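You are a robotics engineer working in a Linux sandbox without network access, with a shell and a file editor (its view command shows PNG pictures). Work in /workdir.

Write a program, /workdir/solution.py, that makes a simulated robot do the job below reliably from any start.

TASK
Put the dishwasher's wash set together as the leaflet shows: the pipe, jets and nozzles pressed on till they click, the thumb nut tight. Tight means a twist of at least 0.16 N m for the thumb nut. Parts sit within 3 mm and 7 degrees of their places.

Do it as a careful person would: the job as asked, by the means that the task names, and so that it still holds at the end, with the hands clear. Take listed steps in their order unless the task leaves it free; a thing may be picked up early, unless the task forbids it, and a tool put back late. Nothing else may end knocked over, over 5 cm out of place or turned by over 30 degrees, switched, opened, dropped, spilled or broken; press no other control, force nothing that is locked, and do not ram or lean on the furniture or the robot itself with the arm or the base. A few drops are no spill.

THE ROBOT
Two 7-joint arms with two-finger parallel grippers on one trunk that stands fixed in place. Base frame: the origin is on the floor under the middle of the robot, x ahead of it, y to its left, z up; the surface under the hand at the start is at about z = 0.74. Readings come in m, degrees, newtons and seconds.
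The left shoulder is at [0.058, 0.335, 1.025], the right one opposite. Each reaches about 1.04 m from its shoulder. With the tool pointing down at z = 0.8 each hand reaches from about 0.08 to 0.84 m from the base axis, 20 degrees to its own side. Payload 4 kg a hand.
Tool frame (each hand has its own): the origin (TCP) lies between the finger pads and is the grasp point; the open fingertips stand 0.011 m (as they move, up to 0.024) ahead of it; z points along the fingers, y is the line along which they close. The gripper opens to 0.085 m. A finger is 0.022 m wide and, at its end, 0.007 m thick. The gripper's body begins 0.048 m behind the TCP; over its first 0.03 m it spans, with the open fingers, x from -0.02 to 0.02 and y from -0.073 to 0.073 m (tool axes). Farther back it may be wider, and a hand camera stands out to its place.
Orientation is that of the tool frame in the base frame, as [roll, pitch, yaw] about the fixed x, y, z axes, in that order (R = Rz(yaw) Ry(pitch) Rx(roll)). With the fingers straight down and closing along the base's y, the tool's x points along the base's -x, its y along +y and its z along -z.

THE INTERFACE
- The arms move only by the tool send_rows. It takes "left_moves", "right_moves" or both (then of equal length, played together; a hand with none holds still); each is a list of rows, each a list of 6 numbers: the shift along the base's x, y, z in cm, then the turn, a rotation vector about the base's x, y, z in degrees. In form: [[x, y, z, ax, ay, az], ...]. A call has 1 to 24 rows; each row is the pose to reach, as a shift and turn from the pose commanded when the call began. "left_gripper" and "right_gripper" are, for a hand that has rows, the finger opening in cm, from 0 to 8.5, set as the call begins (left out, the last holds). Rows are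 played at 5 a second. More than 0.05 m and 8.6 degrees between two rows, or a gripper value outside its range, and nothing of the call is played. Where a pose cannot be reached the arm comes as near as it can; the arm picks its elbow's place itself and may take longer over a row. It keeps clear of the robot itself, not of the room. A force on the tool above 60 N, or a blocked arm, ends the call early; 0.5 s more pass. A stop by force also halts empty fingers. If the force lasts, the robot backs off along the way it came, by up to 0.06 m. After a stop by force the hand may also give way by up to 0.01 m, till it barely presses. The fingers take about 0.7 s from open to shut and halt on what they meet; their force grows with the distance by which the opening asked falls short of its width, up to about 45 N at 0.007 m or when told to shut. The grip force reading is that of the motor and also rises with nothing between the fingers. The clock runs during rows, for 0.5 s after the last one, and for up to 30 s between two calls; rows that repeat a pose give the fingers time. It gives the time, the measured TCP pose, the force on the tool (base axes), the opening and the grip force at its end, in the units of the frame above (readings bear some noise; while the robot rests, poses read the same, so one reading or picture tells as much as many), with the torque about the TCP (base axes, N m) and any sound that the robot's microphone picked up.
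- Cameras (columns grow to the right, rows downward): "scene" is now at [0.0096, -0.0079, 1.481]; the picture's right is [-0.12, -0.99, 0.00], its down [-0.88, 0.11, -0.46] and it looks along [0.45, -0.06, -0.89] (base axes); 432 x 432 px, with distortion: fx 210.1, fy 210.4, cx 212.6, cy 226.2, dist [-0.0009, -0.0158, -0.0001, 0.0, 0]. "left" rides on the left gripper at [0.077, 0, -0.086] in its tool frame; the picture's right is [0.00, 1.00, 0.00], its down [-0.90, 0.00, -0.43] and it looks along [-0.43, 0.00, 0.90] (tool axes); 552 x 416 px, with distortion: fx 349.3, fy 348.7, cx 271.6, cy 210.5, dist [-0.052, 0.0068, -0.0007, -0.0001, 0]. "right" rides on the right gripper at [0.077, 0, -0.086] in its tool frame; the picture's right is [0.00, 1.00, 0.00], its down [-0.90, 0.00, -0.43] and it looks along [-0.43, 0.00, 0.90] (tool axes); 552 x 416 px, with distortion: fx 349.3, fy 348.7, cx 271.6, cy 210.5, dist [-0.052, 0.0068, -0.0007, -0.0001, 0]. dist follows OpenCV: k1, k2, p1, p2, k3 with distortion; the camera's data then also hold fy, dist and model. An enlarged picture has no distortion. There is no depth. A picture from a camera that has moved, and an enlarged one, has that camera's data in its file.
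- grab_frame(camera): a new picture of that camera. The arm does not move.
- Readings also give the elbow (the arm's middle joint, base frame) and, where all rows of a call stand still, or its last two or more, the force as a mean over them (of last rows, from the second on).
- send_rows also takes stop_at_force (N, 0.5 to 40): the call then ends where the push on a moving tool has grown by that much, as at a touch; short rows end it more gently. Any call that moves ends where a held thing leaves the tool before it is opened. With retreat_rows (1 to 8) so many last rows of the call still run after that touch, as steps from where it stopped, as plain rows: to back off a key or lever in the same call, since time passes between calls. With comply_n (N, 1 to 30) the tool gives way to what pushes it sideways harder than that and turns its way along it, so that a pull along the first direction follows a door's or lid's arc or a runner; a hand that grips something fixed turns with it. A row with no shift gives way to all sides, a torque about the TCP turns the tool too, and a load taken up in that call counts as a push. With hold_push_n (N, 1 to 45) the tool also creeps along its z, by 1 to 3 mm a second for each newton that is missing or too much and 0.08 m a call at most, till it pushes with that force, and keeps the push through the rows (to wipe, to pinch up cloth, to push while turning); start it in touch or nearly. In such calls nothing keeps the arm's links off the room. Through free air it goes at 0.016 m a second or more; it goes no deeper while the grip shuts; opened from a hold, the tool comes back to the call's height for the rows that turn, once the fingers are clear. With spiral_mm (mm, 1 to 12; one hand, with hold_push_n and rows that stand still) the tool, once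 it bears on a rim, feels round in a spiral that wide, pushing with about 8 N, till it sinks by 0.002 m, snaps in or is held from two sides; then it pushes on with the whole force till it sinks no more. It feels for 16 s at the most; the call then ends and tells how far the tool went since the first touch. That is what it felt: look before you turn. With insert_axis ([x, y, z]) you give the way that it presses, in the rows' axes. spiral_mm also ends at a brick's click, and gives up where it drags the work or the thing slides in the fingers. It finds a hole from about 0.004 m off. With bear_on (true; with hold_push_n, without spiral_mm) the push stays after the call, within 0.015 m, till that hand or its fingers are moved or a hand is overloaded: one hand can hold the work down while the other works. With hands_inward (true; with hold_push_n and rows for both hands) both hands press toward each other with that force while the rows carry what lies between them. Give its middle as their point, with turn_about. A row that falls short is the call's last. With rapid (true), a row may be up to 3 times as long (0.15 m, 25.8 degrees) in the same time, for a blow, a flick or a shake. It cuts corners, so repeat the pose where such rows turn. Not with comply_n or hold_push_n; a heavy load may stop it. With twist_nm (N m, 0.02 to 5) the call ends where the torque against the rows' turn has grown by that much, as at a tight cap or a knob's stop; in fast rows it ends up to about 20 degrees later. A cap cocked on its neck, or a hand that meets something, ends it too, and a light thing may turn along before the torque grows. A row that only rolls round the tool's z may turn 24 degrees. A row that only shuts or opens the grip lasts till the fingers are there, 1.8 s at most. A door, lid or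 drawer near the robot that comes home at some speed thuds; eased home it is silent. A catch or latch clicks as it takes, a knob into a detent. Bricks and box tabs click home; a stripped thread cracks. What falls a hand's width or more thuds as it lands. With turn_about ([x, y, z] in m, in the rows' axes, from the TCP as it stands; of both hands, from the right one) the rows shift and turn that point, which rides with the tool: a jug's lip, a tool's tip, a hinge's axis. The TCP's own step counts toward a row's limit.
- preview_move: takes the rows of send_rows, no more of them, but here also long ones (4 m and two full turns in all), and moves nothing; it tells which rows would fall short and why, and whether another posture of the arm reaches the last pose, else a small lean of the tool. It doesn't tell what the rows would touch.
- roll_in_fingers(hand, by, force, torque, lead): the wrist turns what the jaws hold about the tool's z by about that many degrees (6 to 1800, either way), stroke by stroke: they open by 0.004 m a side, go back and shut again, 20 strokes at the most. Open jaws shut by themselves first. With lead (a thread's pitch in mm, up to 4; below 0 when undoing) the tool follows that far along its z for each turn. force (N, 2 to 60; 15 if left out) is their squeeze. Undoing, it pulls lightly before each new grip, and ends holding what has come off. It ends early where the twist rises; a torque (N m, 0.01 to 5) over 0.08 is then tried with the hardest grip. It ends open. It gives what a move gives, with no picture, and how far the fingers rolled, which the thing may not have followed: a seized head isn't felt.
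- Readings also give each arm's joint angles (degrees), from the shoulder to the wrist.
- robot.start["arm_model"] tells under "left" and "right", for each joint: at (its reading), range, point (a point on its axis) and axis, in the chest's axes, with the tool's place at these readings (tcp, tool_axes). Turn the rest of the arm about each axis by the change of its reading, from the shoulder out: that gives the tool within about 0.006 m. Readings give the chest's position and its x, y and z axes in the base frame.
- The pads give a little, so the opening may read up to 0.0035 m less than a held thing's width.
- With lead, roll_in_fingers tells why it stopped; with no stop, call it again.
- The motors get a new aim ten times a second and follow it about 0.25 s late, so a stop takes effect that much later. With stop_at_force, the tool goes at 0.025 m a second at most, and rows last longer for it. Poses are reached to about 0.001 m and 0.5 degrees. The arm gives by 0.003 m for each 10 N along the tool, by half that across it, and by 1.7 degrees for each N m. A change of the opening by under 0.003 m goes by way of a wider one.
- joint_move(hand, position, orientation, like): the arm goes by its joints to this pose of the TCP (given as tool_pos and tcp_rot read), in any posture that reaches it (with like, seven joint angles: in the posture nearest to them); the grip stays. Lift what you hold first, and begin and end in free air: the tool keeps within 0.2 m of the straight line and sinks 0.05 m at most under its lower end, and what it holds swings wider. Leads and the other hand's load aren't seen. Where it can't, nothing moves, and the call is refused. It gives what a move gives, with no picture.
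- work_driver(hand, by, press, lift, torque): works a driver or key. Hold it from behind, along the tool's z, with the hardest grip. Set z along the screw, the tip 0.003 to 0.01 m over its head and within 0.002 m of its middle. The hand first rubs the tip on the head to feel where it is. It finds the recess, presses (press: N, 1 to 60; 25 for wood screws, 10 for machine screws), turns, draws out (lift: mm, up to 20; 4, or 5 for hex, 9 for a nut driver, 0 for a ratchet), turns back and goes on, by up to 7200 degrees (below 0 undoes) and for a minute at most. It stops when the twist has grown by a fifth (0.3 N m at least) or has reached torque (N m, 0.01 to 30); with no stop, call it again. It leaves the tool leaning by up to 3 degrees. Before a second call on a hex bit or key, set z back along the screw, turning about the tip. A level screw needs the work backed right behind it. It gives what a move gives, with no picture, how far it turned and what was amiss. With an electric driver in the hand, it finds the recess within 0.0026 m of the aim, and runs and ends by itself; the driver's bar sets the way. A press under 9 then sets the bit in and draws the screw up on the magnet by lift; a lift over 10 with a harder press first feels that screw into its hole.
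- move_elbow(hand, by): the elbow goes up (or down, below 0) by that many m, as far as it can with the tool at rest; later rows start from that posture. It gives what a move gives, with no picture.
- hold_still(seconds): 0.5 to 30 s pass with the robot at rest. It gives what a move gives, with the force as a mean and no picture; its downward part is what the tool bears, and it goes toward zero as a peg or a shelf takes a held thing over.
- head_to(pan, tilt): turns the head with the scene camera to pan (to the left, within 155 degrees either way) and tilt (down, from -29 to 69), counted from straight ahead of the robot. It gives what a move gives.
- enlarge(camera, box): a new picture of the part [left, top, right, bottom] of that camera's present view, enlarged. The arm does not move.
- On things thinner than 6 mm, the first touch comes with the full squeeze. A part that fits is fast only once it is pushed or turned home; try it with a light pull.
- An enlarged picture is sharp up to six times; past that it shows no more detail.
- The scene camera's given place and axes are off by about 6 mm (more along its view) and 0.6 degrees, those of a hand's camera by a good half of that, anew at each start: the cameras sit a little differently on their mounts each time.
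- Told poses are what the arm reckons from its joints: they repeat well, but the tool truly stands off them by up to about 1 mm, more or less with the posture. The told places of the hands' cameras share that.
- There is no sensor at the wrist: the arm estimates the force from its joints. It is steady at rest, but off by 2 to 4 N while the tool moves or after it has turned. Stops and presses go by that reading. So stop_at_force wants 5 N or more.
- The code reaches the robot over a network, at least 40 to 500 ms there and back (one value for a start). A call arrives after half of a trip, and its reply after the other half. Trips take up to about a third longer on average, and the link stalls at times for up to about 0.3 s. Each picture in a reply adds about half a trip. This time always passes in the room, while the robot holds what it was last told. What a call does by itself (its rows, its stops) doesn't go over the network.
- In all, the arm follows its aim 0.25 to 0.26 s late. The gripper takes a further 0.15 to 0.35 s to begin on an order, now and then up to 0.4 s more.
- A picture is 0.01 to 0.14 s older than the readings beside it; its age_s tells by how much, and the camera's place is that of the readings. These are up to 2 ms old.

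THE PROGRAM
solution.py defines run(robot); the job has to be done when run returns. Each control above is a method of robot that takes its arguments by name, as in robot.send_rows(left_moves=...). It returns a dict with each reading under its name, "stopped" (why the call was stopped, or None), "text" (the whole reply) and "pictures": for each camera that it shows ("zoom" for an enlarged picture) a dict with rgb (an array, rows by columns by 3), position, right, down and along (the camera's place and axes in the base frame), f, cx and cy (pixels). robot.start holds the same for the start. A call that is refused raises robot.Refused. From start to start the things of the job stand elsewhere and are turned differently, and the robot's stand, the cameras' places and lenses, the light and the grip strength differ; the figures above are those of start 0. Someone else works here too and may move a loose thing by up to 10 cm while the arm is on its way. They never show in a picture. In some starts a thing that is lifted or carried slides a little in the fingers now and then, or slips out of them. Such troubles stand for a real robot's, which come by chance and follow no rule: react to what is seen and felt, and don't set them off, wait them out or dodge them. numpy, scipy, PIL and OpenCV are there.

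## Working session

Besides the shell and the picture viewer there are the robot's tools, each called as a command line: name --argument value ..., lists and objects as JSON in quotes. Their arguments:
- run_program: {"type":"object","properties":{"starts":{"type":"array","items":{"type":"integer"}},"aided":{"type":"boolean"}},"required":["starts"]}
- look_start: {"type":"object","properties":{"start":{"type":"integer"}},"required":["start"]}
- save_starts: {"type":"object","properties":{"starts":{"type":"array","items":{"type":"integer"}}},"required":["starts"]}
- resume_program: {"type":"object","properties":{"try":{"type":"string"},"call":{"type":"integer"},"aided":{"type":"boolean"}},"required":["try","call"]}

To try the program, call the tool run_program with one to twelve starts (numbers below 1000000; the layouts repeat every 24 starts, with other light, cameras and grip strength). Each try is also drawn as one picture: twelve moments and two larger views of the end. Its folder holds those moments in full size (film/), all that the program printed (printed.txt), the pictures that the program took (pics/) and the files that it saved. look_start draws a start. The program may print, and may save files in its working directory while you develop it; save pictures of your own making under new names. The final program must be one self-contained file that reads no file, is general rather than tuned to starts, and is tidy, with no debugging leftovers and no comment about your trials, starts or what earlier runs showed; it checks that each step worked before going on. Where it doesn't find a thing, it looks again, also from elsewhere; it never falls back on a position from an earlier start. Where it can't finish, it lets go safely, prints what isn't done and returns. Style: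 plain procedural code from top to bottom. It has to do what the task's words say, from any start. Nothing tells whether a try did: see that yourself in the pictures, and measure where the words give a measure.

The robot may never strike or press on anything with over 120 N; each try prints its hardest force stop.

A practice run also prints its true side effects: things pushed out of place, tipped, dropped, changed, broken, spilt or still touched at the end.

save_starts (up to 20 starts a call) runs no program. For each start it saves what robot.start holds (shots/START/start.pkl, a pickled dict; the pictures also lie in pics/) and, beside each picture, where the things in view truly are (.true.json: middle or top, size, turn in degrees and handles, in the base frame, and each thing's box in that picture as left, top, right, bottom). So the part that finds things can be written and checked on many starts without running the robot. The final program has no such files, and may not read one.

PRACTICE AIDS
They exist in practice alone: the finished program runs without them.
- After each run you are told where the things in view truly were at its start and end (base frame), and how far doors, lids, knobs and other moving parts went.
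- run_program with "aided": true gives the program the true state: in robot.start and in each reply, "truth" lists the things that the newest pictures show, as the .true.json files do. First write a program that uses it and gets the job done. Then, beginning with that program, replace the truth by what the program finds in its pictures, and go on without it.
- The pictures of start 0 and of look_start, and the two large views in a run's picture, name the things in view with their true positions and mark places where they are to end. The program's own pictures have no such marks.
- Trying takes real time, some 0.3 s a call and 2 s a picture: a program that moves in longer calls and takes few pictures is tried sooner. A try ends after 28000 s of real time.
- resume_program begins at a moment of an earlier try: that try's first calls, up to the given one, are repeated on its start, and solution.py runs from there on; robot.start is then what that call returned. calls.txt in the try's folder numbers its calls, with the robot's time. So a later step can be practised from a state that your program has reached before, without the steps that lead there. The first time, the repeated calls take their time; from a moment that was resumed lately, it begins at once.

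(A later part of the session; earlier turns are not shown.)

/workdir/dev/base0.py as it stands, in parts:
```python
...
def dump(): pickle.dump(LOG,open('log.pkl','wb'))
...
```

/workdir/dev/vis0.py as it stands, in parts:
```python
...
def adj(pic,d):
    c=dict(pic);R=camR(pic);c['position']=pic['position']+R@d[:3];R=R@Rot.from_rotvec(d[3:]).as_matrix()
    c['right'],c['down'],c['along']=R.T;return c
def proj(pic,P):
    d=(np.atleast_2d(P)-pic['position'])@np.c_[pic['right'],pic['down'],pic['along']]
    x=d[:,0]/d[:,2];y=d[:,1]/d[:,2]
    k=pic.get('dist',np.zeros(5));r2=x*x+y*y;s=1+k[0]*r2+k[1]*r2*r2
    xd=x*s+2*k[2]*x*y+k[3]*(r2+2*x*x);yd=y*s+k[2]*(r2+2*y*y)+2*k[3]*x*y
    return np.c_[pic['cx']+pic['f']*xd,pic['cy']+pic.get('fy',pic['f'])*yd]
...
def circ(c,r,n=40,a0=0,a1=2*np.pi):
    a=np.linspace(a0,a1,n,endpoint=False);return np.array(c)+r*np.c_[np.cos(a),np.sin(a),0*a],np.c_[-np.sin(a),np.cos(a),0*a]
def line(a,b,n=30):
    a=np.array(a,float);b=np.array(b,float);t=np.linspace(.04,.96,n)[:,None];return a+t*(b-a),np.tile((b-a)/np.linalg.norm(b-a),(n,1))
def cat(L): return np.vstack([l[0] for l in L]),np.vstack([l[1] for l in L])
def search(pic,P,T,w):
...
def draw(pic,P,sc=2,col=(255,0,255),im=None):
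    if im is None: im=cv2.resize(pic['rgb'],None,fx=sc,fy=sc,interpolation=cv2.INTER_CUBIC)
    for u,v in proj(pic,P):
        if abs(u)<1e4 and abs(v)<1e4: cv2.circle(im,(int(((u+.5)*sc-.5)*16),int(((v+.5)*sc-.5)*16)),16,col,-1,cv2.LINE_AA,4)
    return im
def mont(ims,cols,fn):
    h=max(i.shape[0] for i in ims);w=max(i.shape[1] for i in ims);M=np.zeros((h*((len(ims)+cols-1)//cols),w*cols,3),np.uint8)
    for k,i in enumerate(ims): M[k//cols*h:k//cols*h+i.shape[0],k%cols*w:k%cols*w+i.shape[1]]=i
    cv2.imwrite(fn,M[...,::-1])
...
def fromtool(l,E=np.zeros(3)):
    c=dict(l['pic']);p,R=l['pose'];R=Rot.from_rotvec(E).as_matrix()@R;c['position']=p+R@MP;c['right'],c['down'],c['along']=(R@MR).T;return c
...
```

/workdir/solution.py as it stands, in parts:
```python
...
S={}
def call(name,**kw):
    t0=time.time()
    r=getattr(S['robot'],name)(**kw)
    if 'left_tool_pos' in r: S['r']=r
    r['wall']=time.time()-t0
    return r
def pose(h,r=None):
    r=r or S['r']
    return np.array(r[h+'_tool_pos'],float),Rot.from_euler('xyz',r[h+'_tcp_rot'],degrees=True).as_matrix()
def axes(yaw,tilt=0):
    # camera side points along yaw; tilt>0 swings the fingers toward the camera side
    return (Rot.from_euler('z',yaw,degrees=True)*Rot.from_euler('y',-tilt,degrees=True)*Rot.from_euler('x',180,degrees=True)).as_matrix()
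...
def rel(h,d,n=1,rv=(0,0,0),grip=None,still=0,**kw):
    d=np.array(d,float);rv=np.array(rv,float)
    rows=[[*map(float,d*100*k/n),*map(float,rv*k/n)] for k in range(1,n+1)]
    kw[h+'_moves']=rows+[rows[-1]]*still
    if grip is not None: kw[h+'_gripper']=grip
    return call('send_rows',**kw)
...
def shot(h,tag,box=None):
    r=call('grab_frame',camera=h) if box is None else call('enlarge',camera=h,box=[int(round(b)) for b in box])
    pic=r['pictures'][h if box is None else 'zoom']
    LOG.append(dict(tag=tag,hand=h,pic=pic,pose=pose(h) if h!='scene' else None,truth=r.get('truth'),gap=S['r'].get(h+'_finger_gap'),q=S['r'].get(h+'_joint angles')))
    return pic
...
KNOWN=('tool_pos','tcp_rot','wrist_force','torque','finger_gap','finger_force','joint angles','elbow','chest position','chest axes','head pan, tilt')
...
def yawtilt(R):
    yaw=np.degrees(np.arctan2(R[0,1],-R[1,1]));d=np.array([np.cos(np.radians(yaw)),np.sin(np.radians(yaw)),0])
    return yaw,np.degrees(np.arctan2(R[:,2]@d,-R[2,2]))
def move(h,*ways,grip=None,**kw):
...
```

View /tmp/a.png

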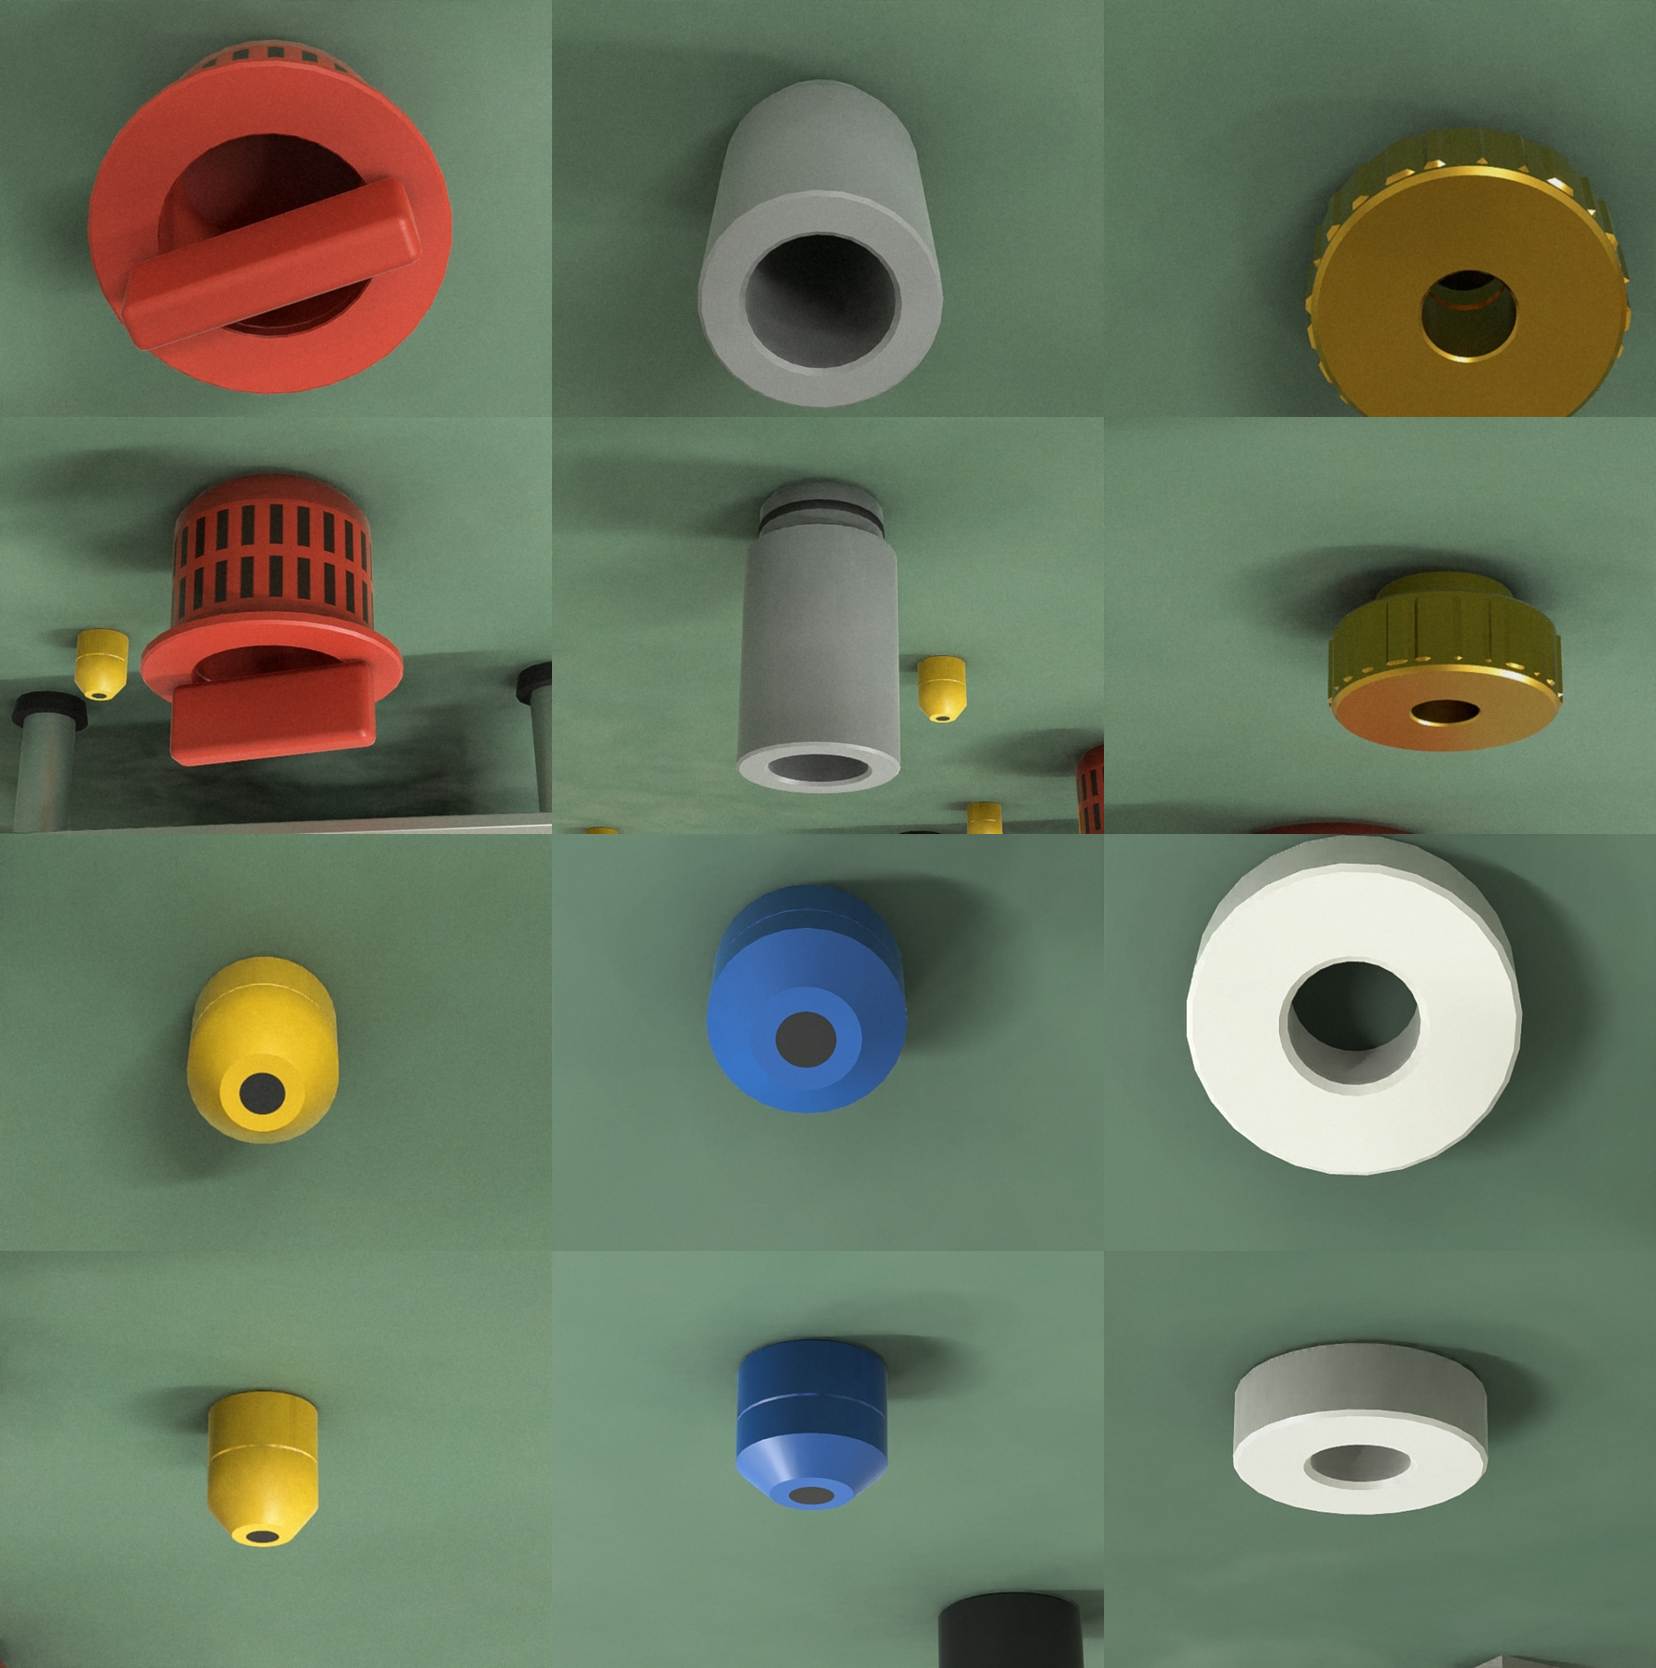

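View /tmp/b.png

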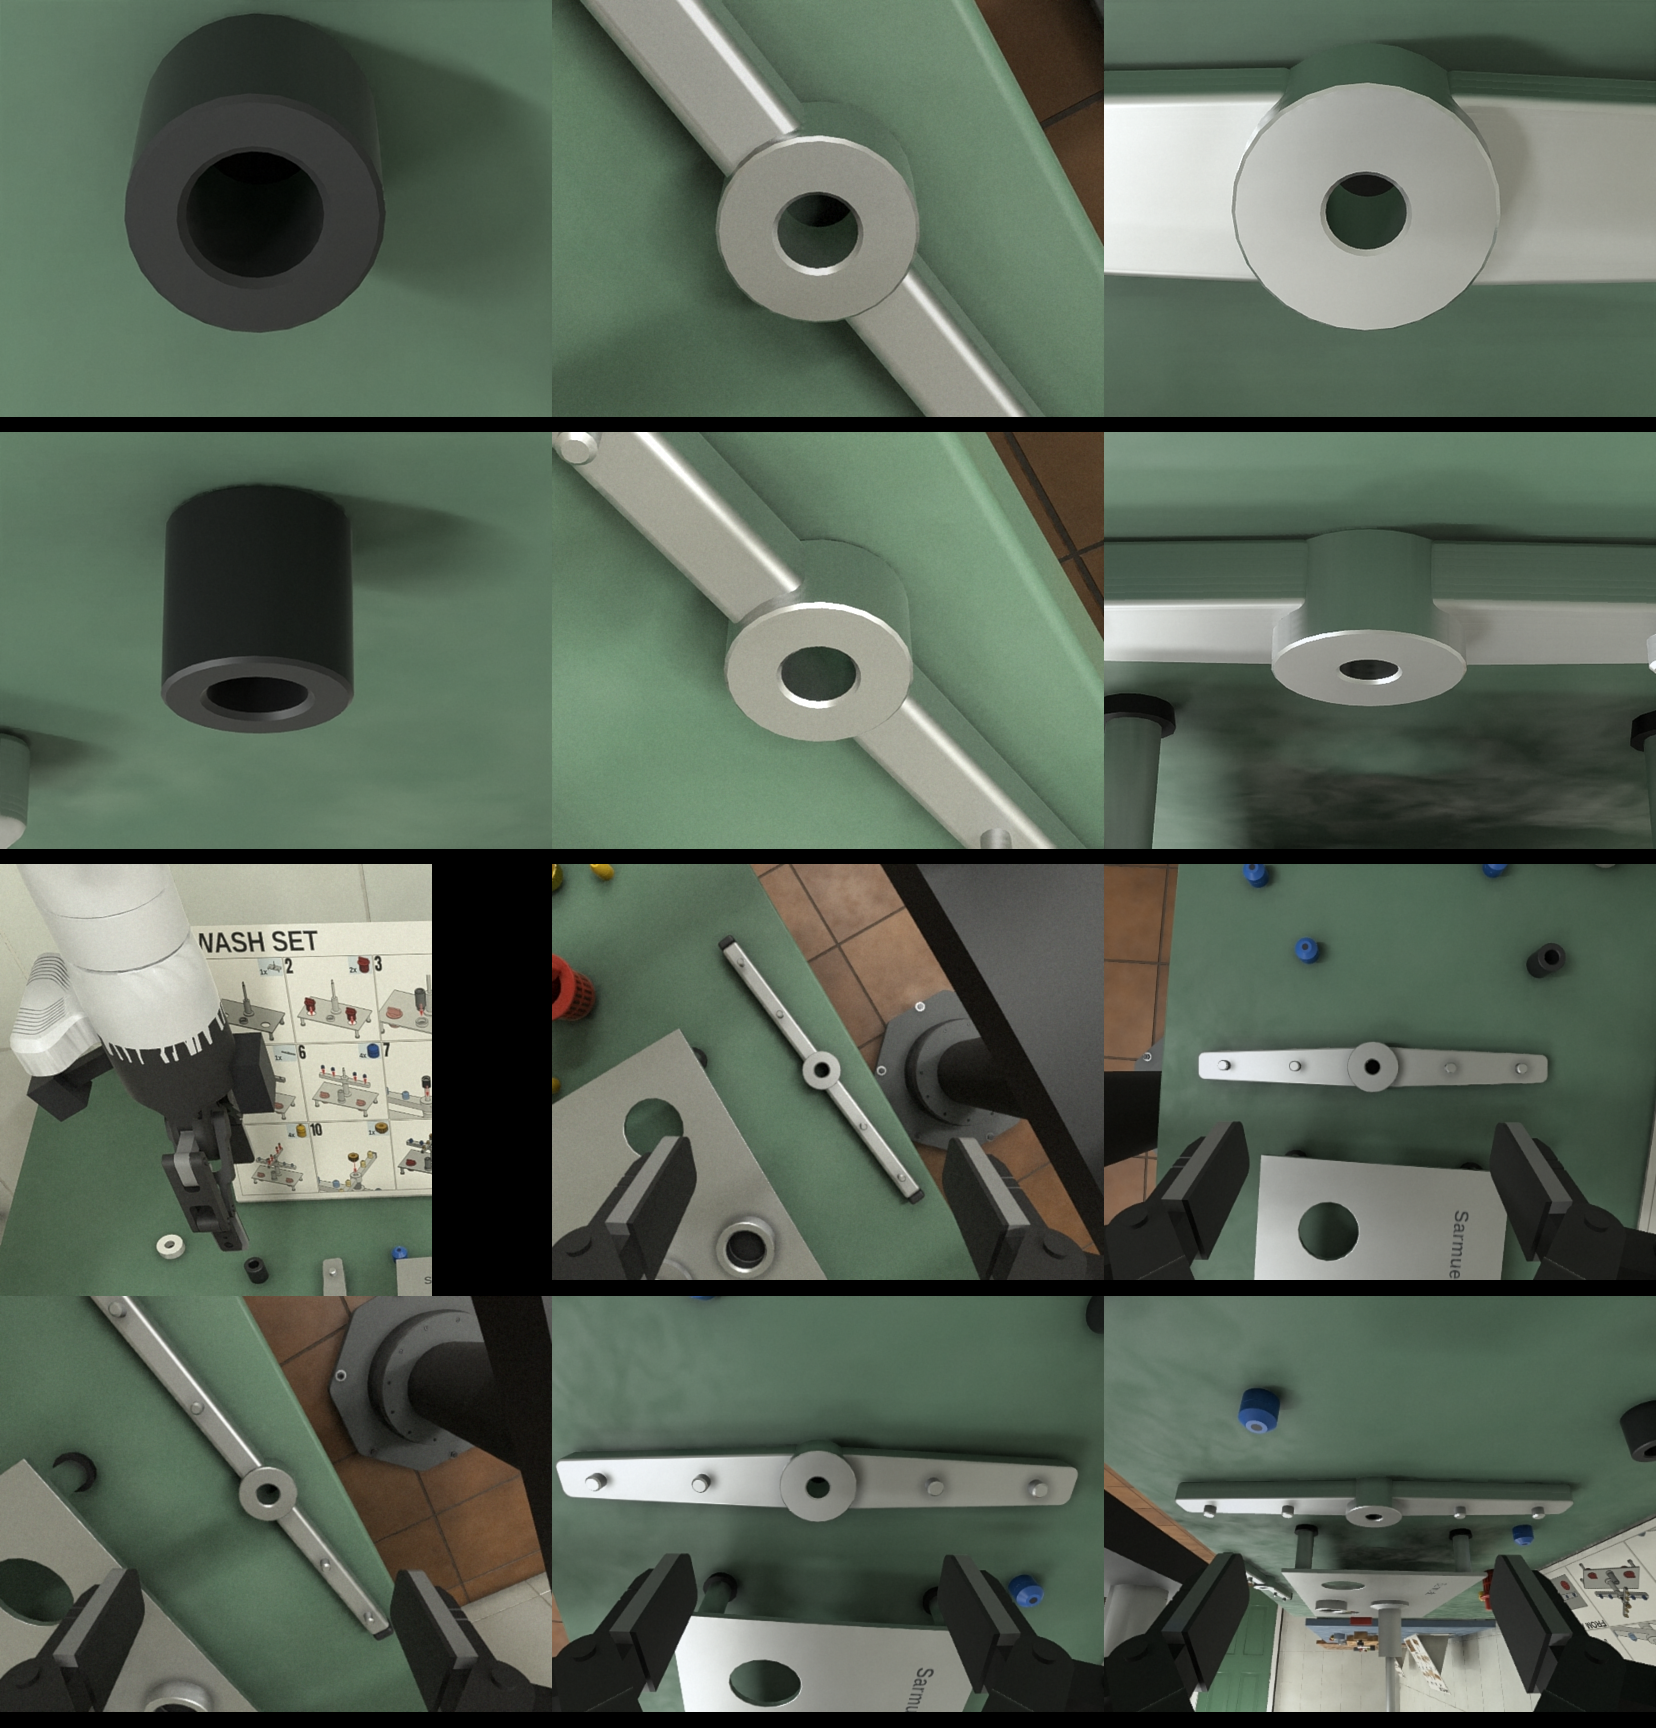

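```bash
cd /workdir; cat > dev/m4.py <<'E'
from vis0 import *
L3=pickle.load(open('runs/003_start0/log.pkl','rb'));L4=pickle.load(open('runs/004_start0/log.pkl','rb'))
D={l['tag']:l for l in L4}
def model(g):
    x,y,z,a=g[:4];W,hx,hy,hr=.095,.11,-.04,.0227;Lh=.165
    c=[(-Lh,-W,0),(Lh,-W,0),(Lh,W,0),(-Lh,W,0)]
    P,T=cat([line(c[i],c[(i+1)%4],40) for i in range(4)]+[circ((s*hx,hy,0),hr) for s in(-1,1)])
    R=Rot.from_euler('z',a).as_matrix();return P@R.T+[x,y,z],T@R.T
def C(l,x,sh):
    c=adj(fromtool(l,x[10:13]),x[4:10]);c['cx']+=sh[0];c['cy']+=sh[1];return c
def cal(V,sh):
  x=np.r_[.498,-.111,.788,-np.pi/2,np.zeros(9)]
  for w in (9,6,3,2):
    U=[l for l in V if w<5 or 'dist' in l['pic']]
    obs=[search(C(l,x,sh),*model(x),w) for l in U]
    def res(x):
        P,_=model(x);return np.concatenate([((proj(C(l,x,sh),P)-q)*n).sum(1)[ok]*349/l['pic']['f'] for l,(q,n,ok) in zip(U,obs)]+[x[10:13]/.002])
    r=least_squares(res,x,loss='soft_l1',f_scale=.3,x_scale=.001);x=r.x
  print(sh,x,np.median(abs(r.fun)),r.cost);return x
if __name__=='__main__':
  for sh in ((0,0),(.5,.5),(-.5,0),(-.5,-.5)): xr=cal([L3[i] for i in [0,1,2,3,4,5,8,11,14,7,10,13,16]],sh)
  xl=cal([l for l in L4 if l['tag']=='cal'],sh)
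  pickle.dump({'left':xl,'right':xr},open('/tmp/cal0.pkl','wb'))
  print({k:v for k,v in L4[1]['pic'].items() if k!='rgb'})
E
python3 dev/m4.py; cat runs/001_start0/pics/003_zoom.json
```

```text
(0, 0) [ 0.4974 -0.1116  0.7893 -1.5704  0.0013 -0.0005  0.0045 -0.0002  0.0028 -0.0059 -0.0013  0.0023 -0.0005] 0.1464510760075379 56.04741627743152
(0.5, 0.5) [ 0.4975 -0.1115  0.7894 -1.571   0.0017 -0.      0.0044 -0.0004  0.0028 -0.0053 -0.0012  0.0021 -0.0004] 0.18596814714086163 75.26521524923155
(-0.5, 0) [ 0.4974 -0.1116  0.7893 -1.5696  0.0008 -0.0005  0.0045 -0.0002  0.0029 -0.0067 -0.0013  0.0023 -0.0006] 0.1382463542282633 53.218208093990604
(-0.5, -0.5) [ 0.4974 -0.1115  0.7891 -1.5697  0.0008 -0.0009  0.0047  0.0001  0.0028 -0.0064 -0.0013  0.0024 -0.0005] 0.13372071450224274 49.64774997936856
(-0.5, -0.5) [ 0.4978 -0.1113  0.7901 -1.5663  0.001   0.0037  0.0005 -0.0027  0.0035 -0.0075  0.0006  0.0007  0.0015] 0.08988570803976448 11.118302538419556
{'position': array([ 0.4733, -0.4419,  0.9528]), 'right': array([-0.9851,  0.1721, -0.0017]), 'down': array([0.1548, 0.8902, 0.4285]), 'along': array([ 0.0753,  0.4218, -0.9036]), 'f': 1214.8, 'cx': 278.0, 'cy': 271.6, 'age_s': 0.031}
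{"position": [0.0096, -0.0079, 1.481], "right": [-0.1196, -0.9928, 0.0], "down": [-0.8826, 0.1063, -0.4579], "along": [0.4546, -0.0548, -0.889], "f": 1505.6, "cx": 306.9, "cy": 1086.1, "age_s": 0.025}
```

```bash
cd /workdir; cat > dev/m5.py <<'E'
from m4 import *
X=pickle.load(open('/tmp/cal0.pkl','rb'))
def cam(l): return C(l,X[l['hand']],(-.5,-.5))
def fit(name,pics,x0,rings,circles,extra=None,ws=(25,12,6,3,2)):
    # rings(x)->list of (z,r) for hull ; circles(x)->list of (z,r)
    x=np.array(x0,float);n=120;a=np.linspace(0,2*np.pi,n,endpoint=False);U=np.c_[np.cos(a),np.sin(a),0*a];TT=np.c_[-np.sin(a),np.cos(a),0*a]
    pts=lambda x,f:np.vstack([x[:3]+[0,0,z]+r*U for z,r in f(x[3:])]+[np.zeros((0,3))])
    for w in ws:
        obs=[]
        for pic in pics:
            A=pts(x,rings);I=[]
            if len(A):
              uv=proj(pic,A);h=cv2.convexHull(uv.astype(np.float32),returnPoints=False)[:,0]
              for i,j in zip(h,np.roll(h,-1)):
                m=int(max(1,np.linalg.norm(uv[i]-uv[j])/6));I+=[(i,j,(k+.5)/m) for k in range(m)]
            I=np.array(I).reshape(-1,3);i,j,t=I[:,0].astype(int),I[:,1].astype(int),I[:,2:]
            def PP(x,i=i,j=j,t=t):
                A=pts(x,rings);return np.vstack([A[i]*(1-t)+A[j]*t,pts(x,circles)])
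            T=A[j]-A[i];T=np.vstack([T/np.linalg.norm(T,axis=1)[:,None]]+[TT]*len(circles(x[3:])))
            obs.append((pic,PP)+search(pic,PP(x),T,w))
        res=lambda y:np.concatenate([((proj(p,PP(y))-q)*n).sum(1)[ok] for p,PP,q,n,ok in obs]+[(y-x0)[3:]/(.003 if w<20 else .00003)])
        r=least_squares(res,x,loss='cauchy',f_scale=max(.5,w/6),x_scale=.001);x=r.x
    print(name,x[:3],x[3:]*1e3,'%.2f'%np.median(abs(r.fun)))
    return [draw(p,PP(x),1) for p,PP,*_ in obs],x
def init(n,u1,u2,h):
    ps=[cam(D[n+'_top']),cam(D[n+'_side'])];return ps,tri([(ps[0],u1),(ps[1],u2)])-[0,0,h]
ims=[]
ps,c=init('jet',(806-552,1039-834),(811-552,1495-1251),.017)
ims+=fit('jet r,hc,rt,h,dot',ps,np.r_[c,.0095,.012,.005,.017,.0028],lambda g:[(0,g[0]),(g[1],g[0]),(g[3],g[2])],lambda g:[(g[3],g[4])])[0]
ps,c=init('nozzle',(262,1093-834),(262,1536-1251),.017)
ims+=fit('nozzle',ps,np.r_[c,.007,.012,.004,.017,.002],lambda g:[(0,g[0]),(g[1],g[0]),(g[3],g[2])],lambda g:[(g[3],g[4])])[0]
ps,c=init('ring',(1354-1104,1024-834),(1360-1104,1466-1251),.01)
ims+=fit('ring r,h,ri',ps,np.r_[c,.016,.01,.007],lambda g:[(0.0005,g[0]),(g[1]-.0005,g[0])],lambda g:[(g[1]-.0007,g[2])])[0]
ps,c=init('spacer',(255,216),(257,697-432),.024)
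ims+=fit('spacer',ps,np.r_[c,.012,.024,.007],lambda g:[(0.0005,g[0]),(g[1]-.0005,g[0])],lambda g:[(g[1]-.0007,g[2])])[0]
ps,c=init('pipe',(821-552,302),(819-552,769-417),.062)
ims+=fit('pipe r,h,ri,z0',ps,np.r_[c,.016,.062,.01,.013],lambda g:[(g[3],g[0]),(g[1]-.0007,g[0])],lambda g:[(g[1]-.0007,g[2])])[0]
print('pipe foot',onz(ps[1],[(762-552,505-417),(881-552,505-417)],.743))
ps,c=init('nut',(1469-1104,315),(1445-1104,713-417),.016)
ims+=fit('nut r,h,ri,z0',ps,np.r_[c,.0145,.016,.0043,.005],lambda g:[(g[3],g[0]),(g[1]-.0007,g[0])],lambda g:[(g[1],g[2])])[0]
print('nut foot',onz(ps[1],[(1379-1104,595-417),(1513-1104,595-417)],.742))
ps,c=init('basket',(270,226),(272,664-417),.036)
i,x=fit('basket r',ps,np.r_[c,.027],lambda g:[(.034,g[0]),(.036,g[0])],lambda g:[]);ims+=i
print('handle top corners',[tri([(ps[0],a),(ps[1],b)])-x[:3] for a,b in (((142,347),(184,765-417)),((419,255),(375,742-417)),((124,305),(170,752-417)),((407,214),(364,731-417)))])
print('body',onz(ps[1],[(175,540-417),(371,540-417)],.749)-x[:3],onz(ps[1],[(273,475-417)],.741)-x[:3])
for n,u1,u2,h,r in (('rinse',(818-552,231),(818-552,676-432),.02,.016),('wash',(1366-1104,211),(1369-1104,671-432),.024,.021)):
    ps,c=init(n,u1,u2,h);ps.append(cam(D[n+'_above']))
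    i,x=fit(n+' r ri',ps,np.r_[c,r,.0063],lambda g:[],lambda g:[(h-.0005,g[0]),(h-.0007,g[1])],ws=(6,3,2));ims+=i[:2]
    f,a=cam(D[n+'_full']),cam(D[n+'_above'])
    if n=='rinse':
        print('studs',np.linalg.norm(onz(f,[(117,1309-1296),(197,1408-1296),(325,1567-1296),(370,1620-1296)],x[2]+.021)[:,:2]-x[:2],axis=1))
        e=lambda p,uv,z:onz(p,uv,x[2]+z)[:,:2]-x[:2]
        d=e(f,[(117,13),(370,324)],.021);d=d[1]-d[0];d/=np.linalg.norm(d);nn=np.array([-d[1],d[0]])
        for z in (.012,.014,.016): print(z,e(ps[0],[(590-552,0),(735-552,172),(680-552,0),(797-552,128)],z)@nn,e(ps[1],[(600-552,480-432),(735-552,618-432),(645-552,432-432),(797-552,582-432)],z)@nn)
        print('stud d',e(ps[1],[(561-552,447-432),(589-552,447-432),(554-552,442-432),(597-552,442-432)],.021))
    else:
        s=cam(D['wash_sidefull'])
        print('studs',[tri([(f,a),(s,b)])-x[:3] for a,b in (((593-552,1484-1296),(1209-1104,1514-1296)),((700-552,1485-1296),(1287-1104,1515-1296)),((936-552,1489-1296),(1460-1104,1516-1296)),((1039-552,1491-1296),(1538-1104,1517-1296)))])
        for z in (.014,.016,.018): print(z,(onz(ps[0],[(60,98),(60,274)],x[2]+z)-x[:3])[:,1],(onz(ps[1],[(110,600-432),(110,660-432)],x[2]+z)-x[:3])[:,1],(onz(f,[(5,1460-1296),(18,1496-1296)],x[2]+z)-x[:3])[:,:2].ravel())
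ps=[cam(L3[i]) for i in (6,9,15)];pm=[cam(L3[i]) for i in (7,10,16)];xr=X['right'];Rp=Rot.from_euler('z',xr[3]).as_matrix()
loc=lambda p:(p-xr[:3])@Rp*1e3
tip=tri(list(zip(ps,[(819-552,745-417),(820-552,1170-834),(817-552,1577-1251)])));print('tip',loc(tip))
print('shaft top',loc(tri(list(zip(ps,[(826-552,696-417),(823-552,1110-834),(816-552,1517-1251)])))))
c=tri(list(zip(pm,[(1330-1104,683-417),(1351-1104,1070-834),(1397-1104,1548-1251)])));i,x=fit('shoulder',pm,np.r_[c,.015],lambda g:[],lambda g:[(0,g[0])],ws=(4,3,2));print(loc(x[:3]));ims+=i[:1]
c=tri(list(zip(pm,[(1511-1104,600-417),(1439-1104,1101-834),(1303-1104,1331-1251)])));i,x=fit('socket',pm,np.r_[c,.0135],lambda g:[],lambda g:[(0,g[0])],ws=(4,3,2));print(loc(x[:3]));ims+=i[:1]
print('thread d',np.linalg.norm(np.diff(onz(ps[2],[(798-552,1550-1251),(835-552,1550-1251)],tip[2]-.007),axis=0)),'shaft d',np.linalg.norm(np.diff(onz(ps[2],[(790-552,1500-1251),(843-552,1500-1251)],tip[2]-.022),axis=0)))
mont([cv2.resize(i,None,fx=.7,fy=.7,interpolation=cv2.INTER_AREA) for i in ims],4,'/tmp/a.png')
E
python3 dev/m5.py
```

```text
jet r,hc,rt,h,dot [0.5756 0.3137 0.7398] [ 9.5655 12.6254  4.6941 16.9866  2.8462] 0.22
nozzle [ 0.4056 -0.4477  0.7398] [ 7.0634 12.3926  3.3588 16.8208  2.0665] 0.30
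ring r,h,ri [0.6785 0.3403 0.7401] [15.9474 10.1307  6.3237] 0.27
spacer [0.6238 0.2289 0.7397] [11.9634 24.5203  6.3218] 0.48
pipe r,h,ri,z0 [ 0.5678 -0.5589  0.7402] [16.8716 62.1456 10.3322 12.8544] 0.33
pipe foot [[ 0.5797 -0.5681  0.743 ]
 [ 0.5536 -0.564   0.743 ]]
nut r,h,ri,z0 [ 0.4523 -0.4703  0.7398] [14.6372 15.6028  4.4047  5.3972] 0.62
nut foot [[ 0.4596 -0.478   0.742 ]
 [ 0.4427 -0.4753  0.742 ]]
basket r [ 0.4863 -0.3655  0.7424] [27.7322] 0.43
handle top corners [array([0.0197, 0.0066, 0.0529]), array([-0.0217, -0.0009,  0.0523]), array([ 0.021 , -0.0002,  0.0521]), array([-0.0204, -0.0074,  0.0522])]
body [[ 0.0196 -0.0092  0.0066]
 [-0.0226 -0.0027  0.0066]] [[-0.0037 -0.0196 -0.0014]]
rinse r ri [ 0.3267 -0.1965  0.7372] [15.8744  6.3314] 0.50
studs [0.1114 0.0575 0.0585 0.1124]
0.012 [-0.0071 -0.0067  0.0037  0.0057] [-0.007  -0.0078  0.0044  0.0054]
0.014 [-0.0065 -0.0061  0.0042  0.0061] [-0.0058 -0.0066  0.0054  0.0064]
0.016 [-0.0059 -0.0056  0.0047  0.0066] [-0.0047 -0.0055  0.0064  0.0074]
stud d [[ 0.0092 -0.0579]
 [ 0.0057 -0.0559]
 [ 0.0096 -0.0591]
 [ 0.0042 -0.0561]]
wash r ri [0.4815 0.1259 0.7402] [20.9256  6.3258] 0.41
studs [array([-0.1245, -0.0087,  0.0222]), array([-0.0644, -0.0042,  0.0227]), array([0.0654, 0.0043, 0.0224]), array([0.1247, 0.0084, 0.0227])]
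0.014 [ 0.0128 -0.0181] [ 0.0124 -0.0199] [-0.1485  0.0007 -0.1459 -0.0215]
0.016 [ 0.0135 -0.0171] [ 0.0166 -0.0151] [-0.147   0.0015 -0.1444 -0.0205]
0.018 [ 0.0141 -0.0161] [ 0.0208 -0.0103] [-0.1454  0.0023 -0.1429 -0.0195]
tip [ -0.2873  20.3283 159.2041]
shaft top [ -0.8736  19.7976 145.458 ]
shoulder [ 0.5176 -0.1113  0.8575] [14.9845] 0.21
[-0.206  20.2053 68.4218]
socket [ 0.4396 -0.1115  0.7997] [14.3718] 0.27
[ -0.1208 -57.8198  10.542 ]
thread d 0.007770189794168597 shaft d 0.011650917035028265
```

```bash
cd /workdir
cat > dev/base2.py <<'E'
PC=np.array([.4975,-.1114,.789]);PR=Rot.from_euler('z',-89.9,degrees=True).as_matrix()
def pl(x,y,z): return PC+PR@[x,y,z]
def tip(g): return .0105+np.sqrt(.0571**2-(g/2-.0049)**2)-.043
def sh(tag,h):
    r=S['r']
    ex=[l for l in r['text'].split('\n') if not l.split(':')[0].endswith(KNOWN) and not l.startswith('t:') and 'joints allow' not in l]
    print(tag,r['t'],np.round(np.array(r[h+'_tool_pos'])*1e3,1).tolist(),'F',r[h+'_wrist_force'],'gap %.1f'%(r[h+'_finger_gap']*1e3),r[h+'_finger_force'],r['stopped'] or '',ex or '')
def settle(h,p,yaw,tilt,v=False):
    for i in range(4):
        p0,R0=pose(h);d=p-p0;rv=Rot.from_matrix(axes(yaw,tilt)@R0.T).as_rotvec(degrees=True)
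        if v: print('   settle',np.round(d*1e3,2),np.round(rv,2))
        if np.linalg.norm(d)<.00025 and np.linalg.norm(rv)<.25: break
        rel(h,d,rv=rv)
def tcp(base,low,w,yaw,tilt):
    # lowest finger corner at height low above base; pad centre line meets the part's axis 6mm behind the tips
    t=np.radians(tilt);R=axes(yaw,tilt)
    return np.array(base)+[0,0,low+.011*abs(np.sin(t))+.004*np.cos(t)]-R[:,2]*(tip(w)-.004)
def pick(h,xy,low,w,yaw,tilt=0,up=1.03):
    p=tcp([*xy,.74],low,w,yaw,tilt)
    move(h,([*p[:2],max(pose(h)[0][2],.9)],yaw,tilt),(p+[0,0,.03],yaw,tilt),grip=w*100+2)
    move(h,(p,yaw,tilt));settle(h,p,yaw,tilt)
    rel(h,[0,0,0],grip=0);sh('closed',h)
    off=pose(h)[0]-p
    move(h,([*p[:2],up],yaw,tilt));sh('lifted',h)
    shot(h,'held',[96,145,456,416])
def over(h,base,low,w,yaw,tilt,dz):
    p=tcp(base,low,w,yaw,tilt)
    move(h,([*p[:2],max(pose(h)[0][2],p[2]+dz)],yaw,tilt),(p+[0,0,dz+.01],yaw,tilt),(p+[0,0,dz],yaw,tilt));settle(h,p+[0,0,dz],yaw,tilt,True)
    print('seat z %.1f'%(p[2]*1e3));sh('over',h);shot(h,'over',[96,145,456,416]);return p
def leave(h,w,up=1.03):
    rel(h,[0,0,0],grip=w*100+1.5);sh('opened',h);shot(h,'placed',[96,145,456,416]);p,R=pose(h);move(h,([*p[:2],up],*yawtilt(R)))
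E
cat > dev/e3.py <<'E'
def main(robot):
    move('left',([0.45,0.4,1.05],90,0))
    h='right'
    p=np.array([.36,-.36,.772]);move(h,([.36,-.36,1.0],-90,0),(p,-90,0),grip=1.9);settle(h,p,-90,0,True)
    rel(h,[0,0,-.015],n=15,stop_at_force=6);sh('touch',h);call('hold_still',seconds=.5);sh('still',h)
    for i in range(2): rel(h,[0,0,-.001],still=2);sh('push',h)
    rel(h,[0,0,.01],still=2);sh('up',h);rel(h,[0,0,.12],n=3)
    pick(h,[.4863,-.3655],.041,.009,11,up=.9)
    p=over(h,pl(.11,-.04,-.0364),.041,.009,-90,0,.042)
    rel(h,[0,0,-.046],n=12,stop_at_force=7);sh('down',h);leave(h,.009,.93)
    pick(h,[.5678,-.5589],.036,.034,-20,up=.93)
    p=over(h,pl(0,-.058,0),.036,.034,-170,0,.018)
    rel(h,[0,0,-.02],n=12,stop_at_force=6);sh('down',h)
    for i in range(14):
        r=rel(h,[0,0,-.001],still=2);sh('push',h)
        if r[h+'_wrist_force'][2]>32 or r[h+'_wrist_force'][2]<-32: break
    for i in range(5): r=rel(h,[0,0,.003],still=2);sh('pull',h)
    leave(h,.034)
    move(h,([.4,-.4,1.03],-90,0))
    h='left'
    pick(h,[.6785,.3403],.0015,.032,130,-25)
    p=over(h,pl(0,.02,.069),.0015,.032,100,-25,.096)
    rel(h,[0,0,-.099],n=20,stop_at_force=7);sh('down',h)
    rel(h,[0,0,0],grip=5);sh('opened',h);shot(h,'placed');p,R=pose(h);move(h,(p+[0,0,.14],100,-25))
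    pick(h,[.4815,.1259],.004,.042,3.9,0)
    p=over(h,pl(0,.02,.079),.004,.042,-90,0,.086)
    rel(h,[0,0,-.089],n=20,stop_at_force=7);sh('down',h);leave(h,.042)
    shot(h,'arm')
    pick(h,[.5756,.3137],.0025,.019,0,0,up=.96)
    p=over(h,pl(-.125,.02,.095),.0025,.019,0,0,.011)
    rel(h,[0,0,-.012],n=12,stop_at_force=5);sh('down',h)
    for i in range(14):
        r=rel(h,[0,0,-.001],still=2);sh('push',h)
        if abs(r[h+'_wrist_force'][2])>25: break
    shot(h,'pushed',[96,145,456,416])
    for i in range(3): r=rel(h,[0,0,.003],still=2);sh('pull',h)
    leave(h,.019);shot(h,'arm');shot('scene','sc',[170,130,280,240])
E
cat dev/base[012].py dev/e3.py > solution.py
```

```text
(no output)
```

run_program --starts '[0]' --aided true

```text
start 0: the program ran to its end; ended at 203 s after 152 calls; force stops 0; side effects: none; picture: runs/005_start0/film.png
truly, at the start (base frame, m): sump plate middle [0.498, -0.111, 0.844], turned -90.0 degrees; filter basket middle [0.679, -0.126, 0.768], turned -176.0 degrees; filter basket middle [0.487, -0.365, 0.768], turned -169.0 degrees; bearing ring middle [0.679, 0.341, 0.745], turned 35.0 degrees; wash arm middle [0.482, 0.126, 0.752], turned 4.0 degrees; spacer middle [0.624, 0.229, 0.752], turned -45.0 degrees; rinse arm middle [0.327, -0.196, 0.75], turned -83.0 degrees; overflow pipe middle [0.568, -0.559, 0.771], turned -72.0 degrees; wash jet middle [0.576, 0.314, 0.748], turned 61.0 degrees; wash jet middle [0.366, 0.289, 0.748], turned -11.0 degrees; wash jet middle [0.635, 0.053, 0.748], turned 53.0 degrees; wash jet middle [0.417, 0.223, 0.748], turned 112.0 degrees; rinse nozzle middle [0.715, -0.289, 0.748], turned 48.0 degrees; rinse nozzle middle [0.549, -0.462, 0.748], turned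 30.0 degrees; rinse nozzle middle [0.406, -0.448, 0.748], turned 10.0 degrees; rinse nozzle middle [0.544, -0.306, 0.748], turned 75.0 degrees
truly, at the end (base frame, m): sump plate middle [0.498, -0.111, 0.844], turned -90.0 degrees; filter basket middle [0.679, -0.126, 0.768], turned -176.0 degrees; filter basket middle [0.458, -0.222, 0.782], turned 90.0 degrees; bearing ring middle [0.518, -0.112, 0.863], turned -3.0 degrees; wash arm middle [0.518, -0.112, 0.88], turned -90.0 degrees; spacer middle [0.624, 0.229, 0.752], turned -45.0 degrees; rinse arm middle [0.327, -0.196, 0.75], turned -83.0 degrees; overflow pipe middle [0.44, -0.111, 0.821], turned 139.0 degrees; wash jet middle [0.518, 0.013, 0.893], turned 62.0 degrees; wash jet middle [0.366, 0.289, 0.748], turned -11.0 degrees; wash jet middle [0.635, 0.053, 0.748], turned 53.0 degrees; wash jet middle [0.417, 0.223, 0.748], turned 112.0 degrees; rinse nozzle middle [0.715, -0.289, 0.748], turned 48.0 degrees; rinse nozzle middle [0.549, -0.462, 0.748], turned 30.0 degrees; rinse nozzle middle [0.406, -0.448, 0.748], turned 10.0 degrees; rinse nozzle middle [0.544, -0.306, 0.748], turned 75.0 degrees
0.4, 0.2, 12.7] gap 18.9 44.5  ['left_mean force: [-0.26, 0.18, 13.1]', 'right_mean force: [1.65, -0.7, 3.78]']
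push 195.2 [518.6, 13.5, 905.3] F [0.5, 1.4, 14.5] gap 18.9 44.9  ['left_mean force: [0.35, 1.32, 14.63]', 'right_mean force: [1.32, -0.51, 3.35]']
push 196.3 [518.7, 13.5, 905.2] F [0.1, 1.3, 15.3] gap 18.9 44.8  ['left_mean force: [0.32, 1.28, 15.42]', 'right_mean force: [0.94, -0.32, 3.52]']
pull 197.7 [518.4, 13.5, 905.5] F [0.7, 1.3, 11.6] gap 18.9 45.2  ['left_mean force: [0.64, 1.24, 11.85]', 'right_mean force: [0.58, 0.16, 3.29]']
pull 198.9 [518.5, 13.4, 905.9] F [0.3, 0.1, 7.8] gap 18.9 44.5  ['left_mean force: [0.34, 0.33, 7.93]', 'right_mean force: [0.46, 0.13, 3.52]']
pull 200.1 [517.8, 13.5, 906.0] F [0.7, -0.5, 4.7] gap 18.9 44.7  ['left_mean force: [0.48, -0.89, 4.51]', 'right_mean force: [0.35, -0.35, 4.12]']
opened 201.3 [516.7, 13.3, 905.2] F [-0.2, -2.2, 2.6] gap 34.4 0.1  ['left_mean force: [-0.11, -0.94, 3.15]', 'right_mean force: [0.71, -0.53, 4.02]']
```

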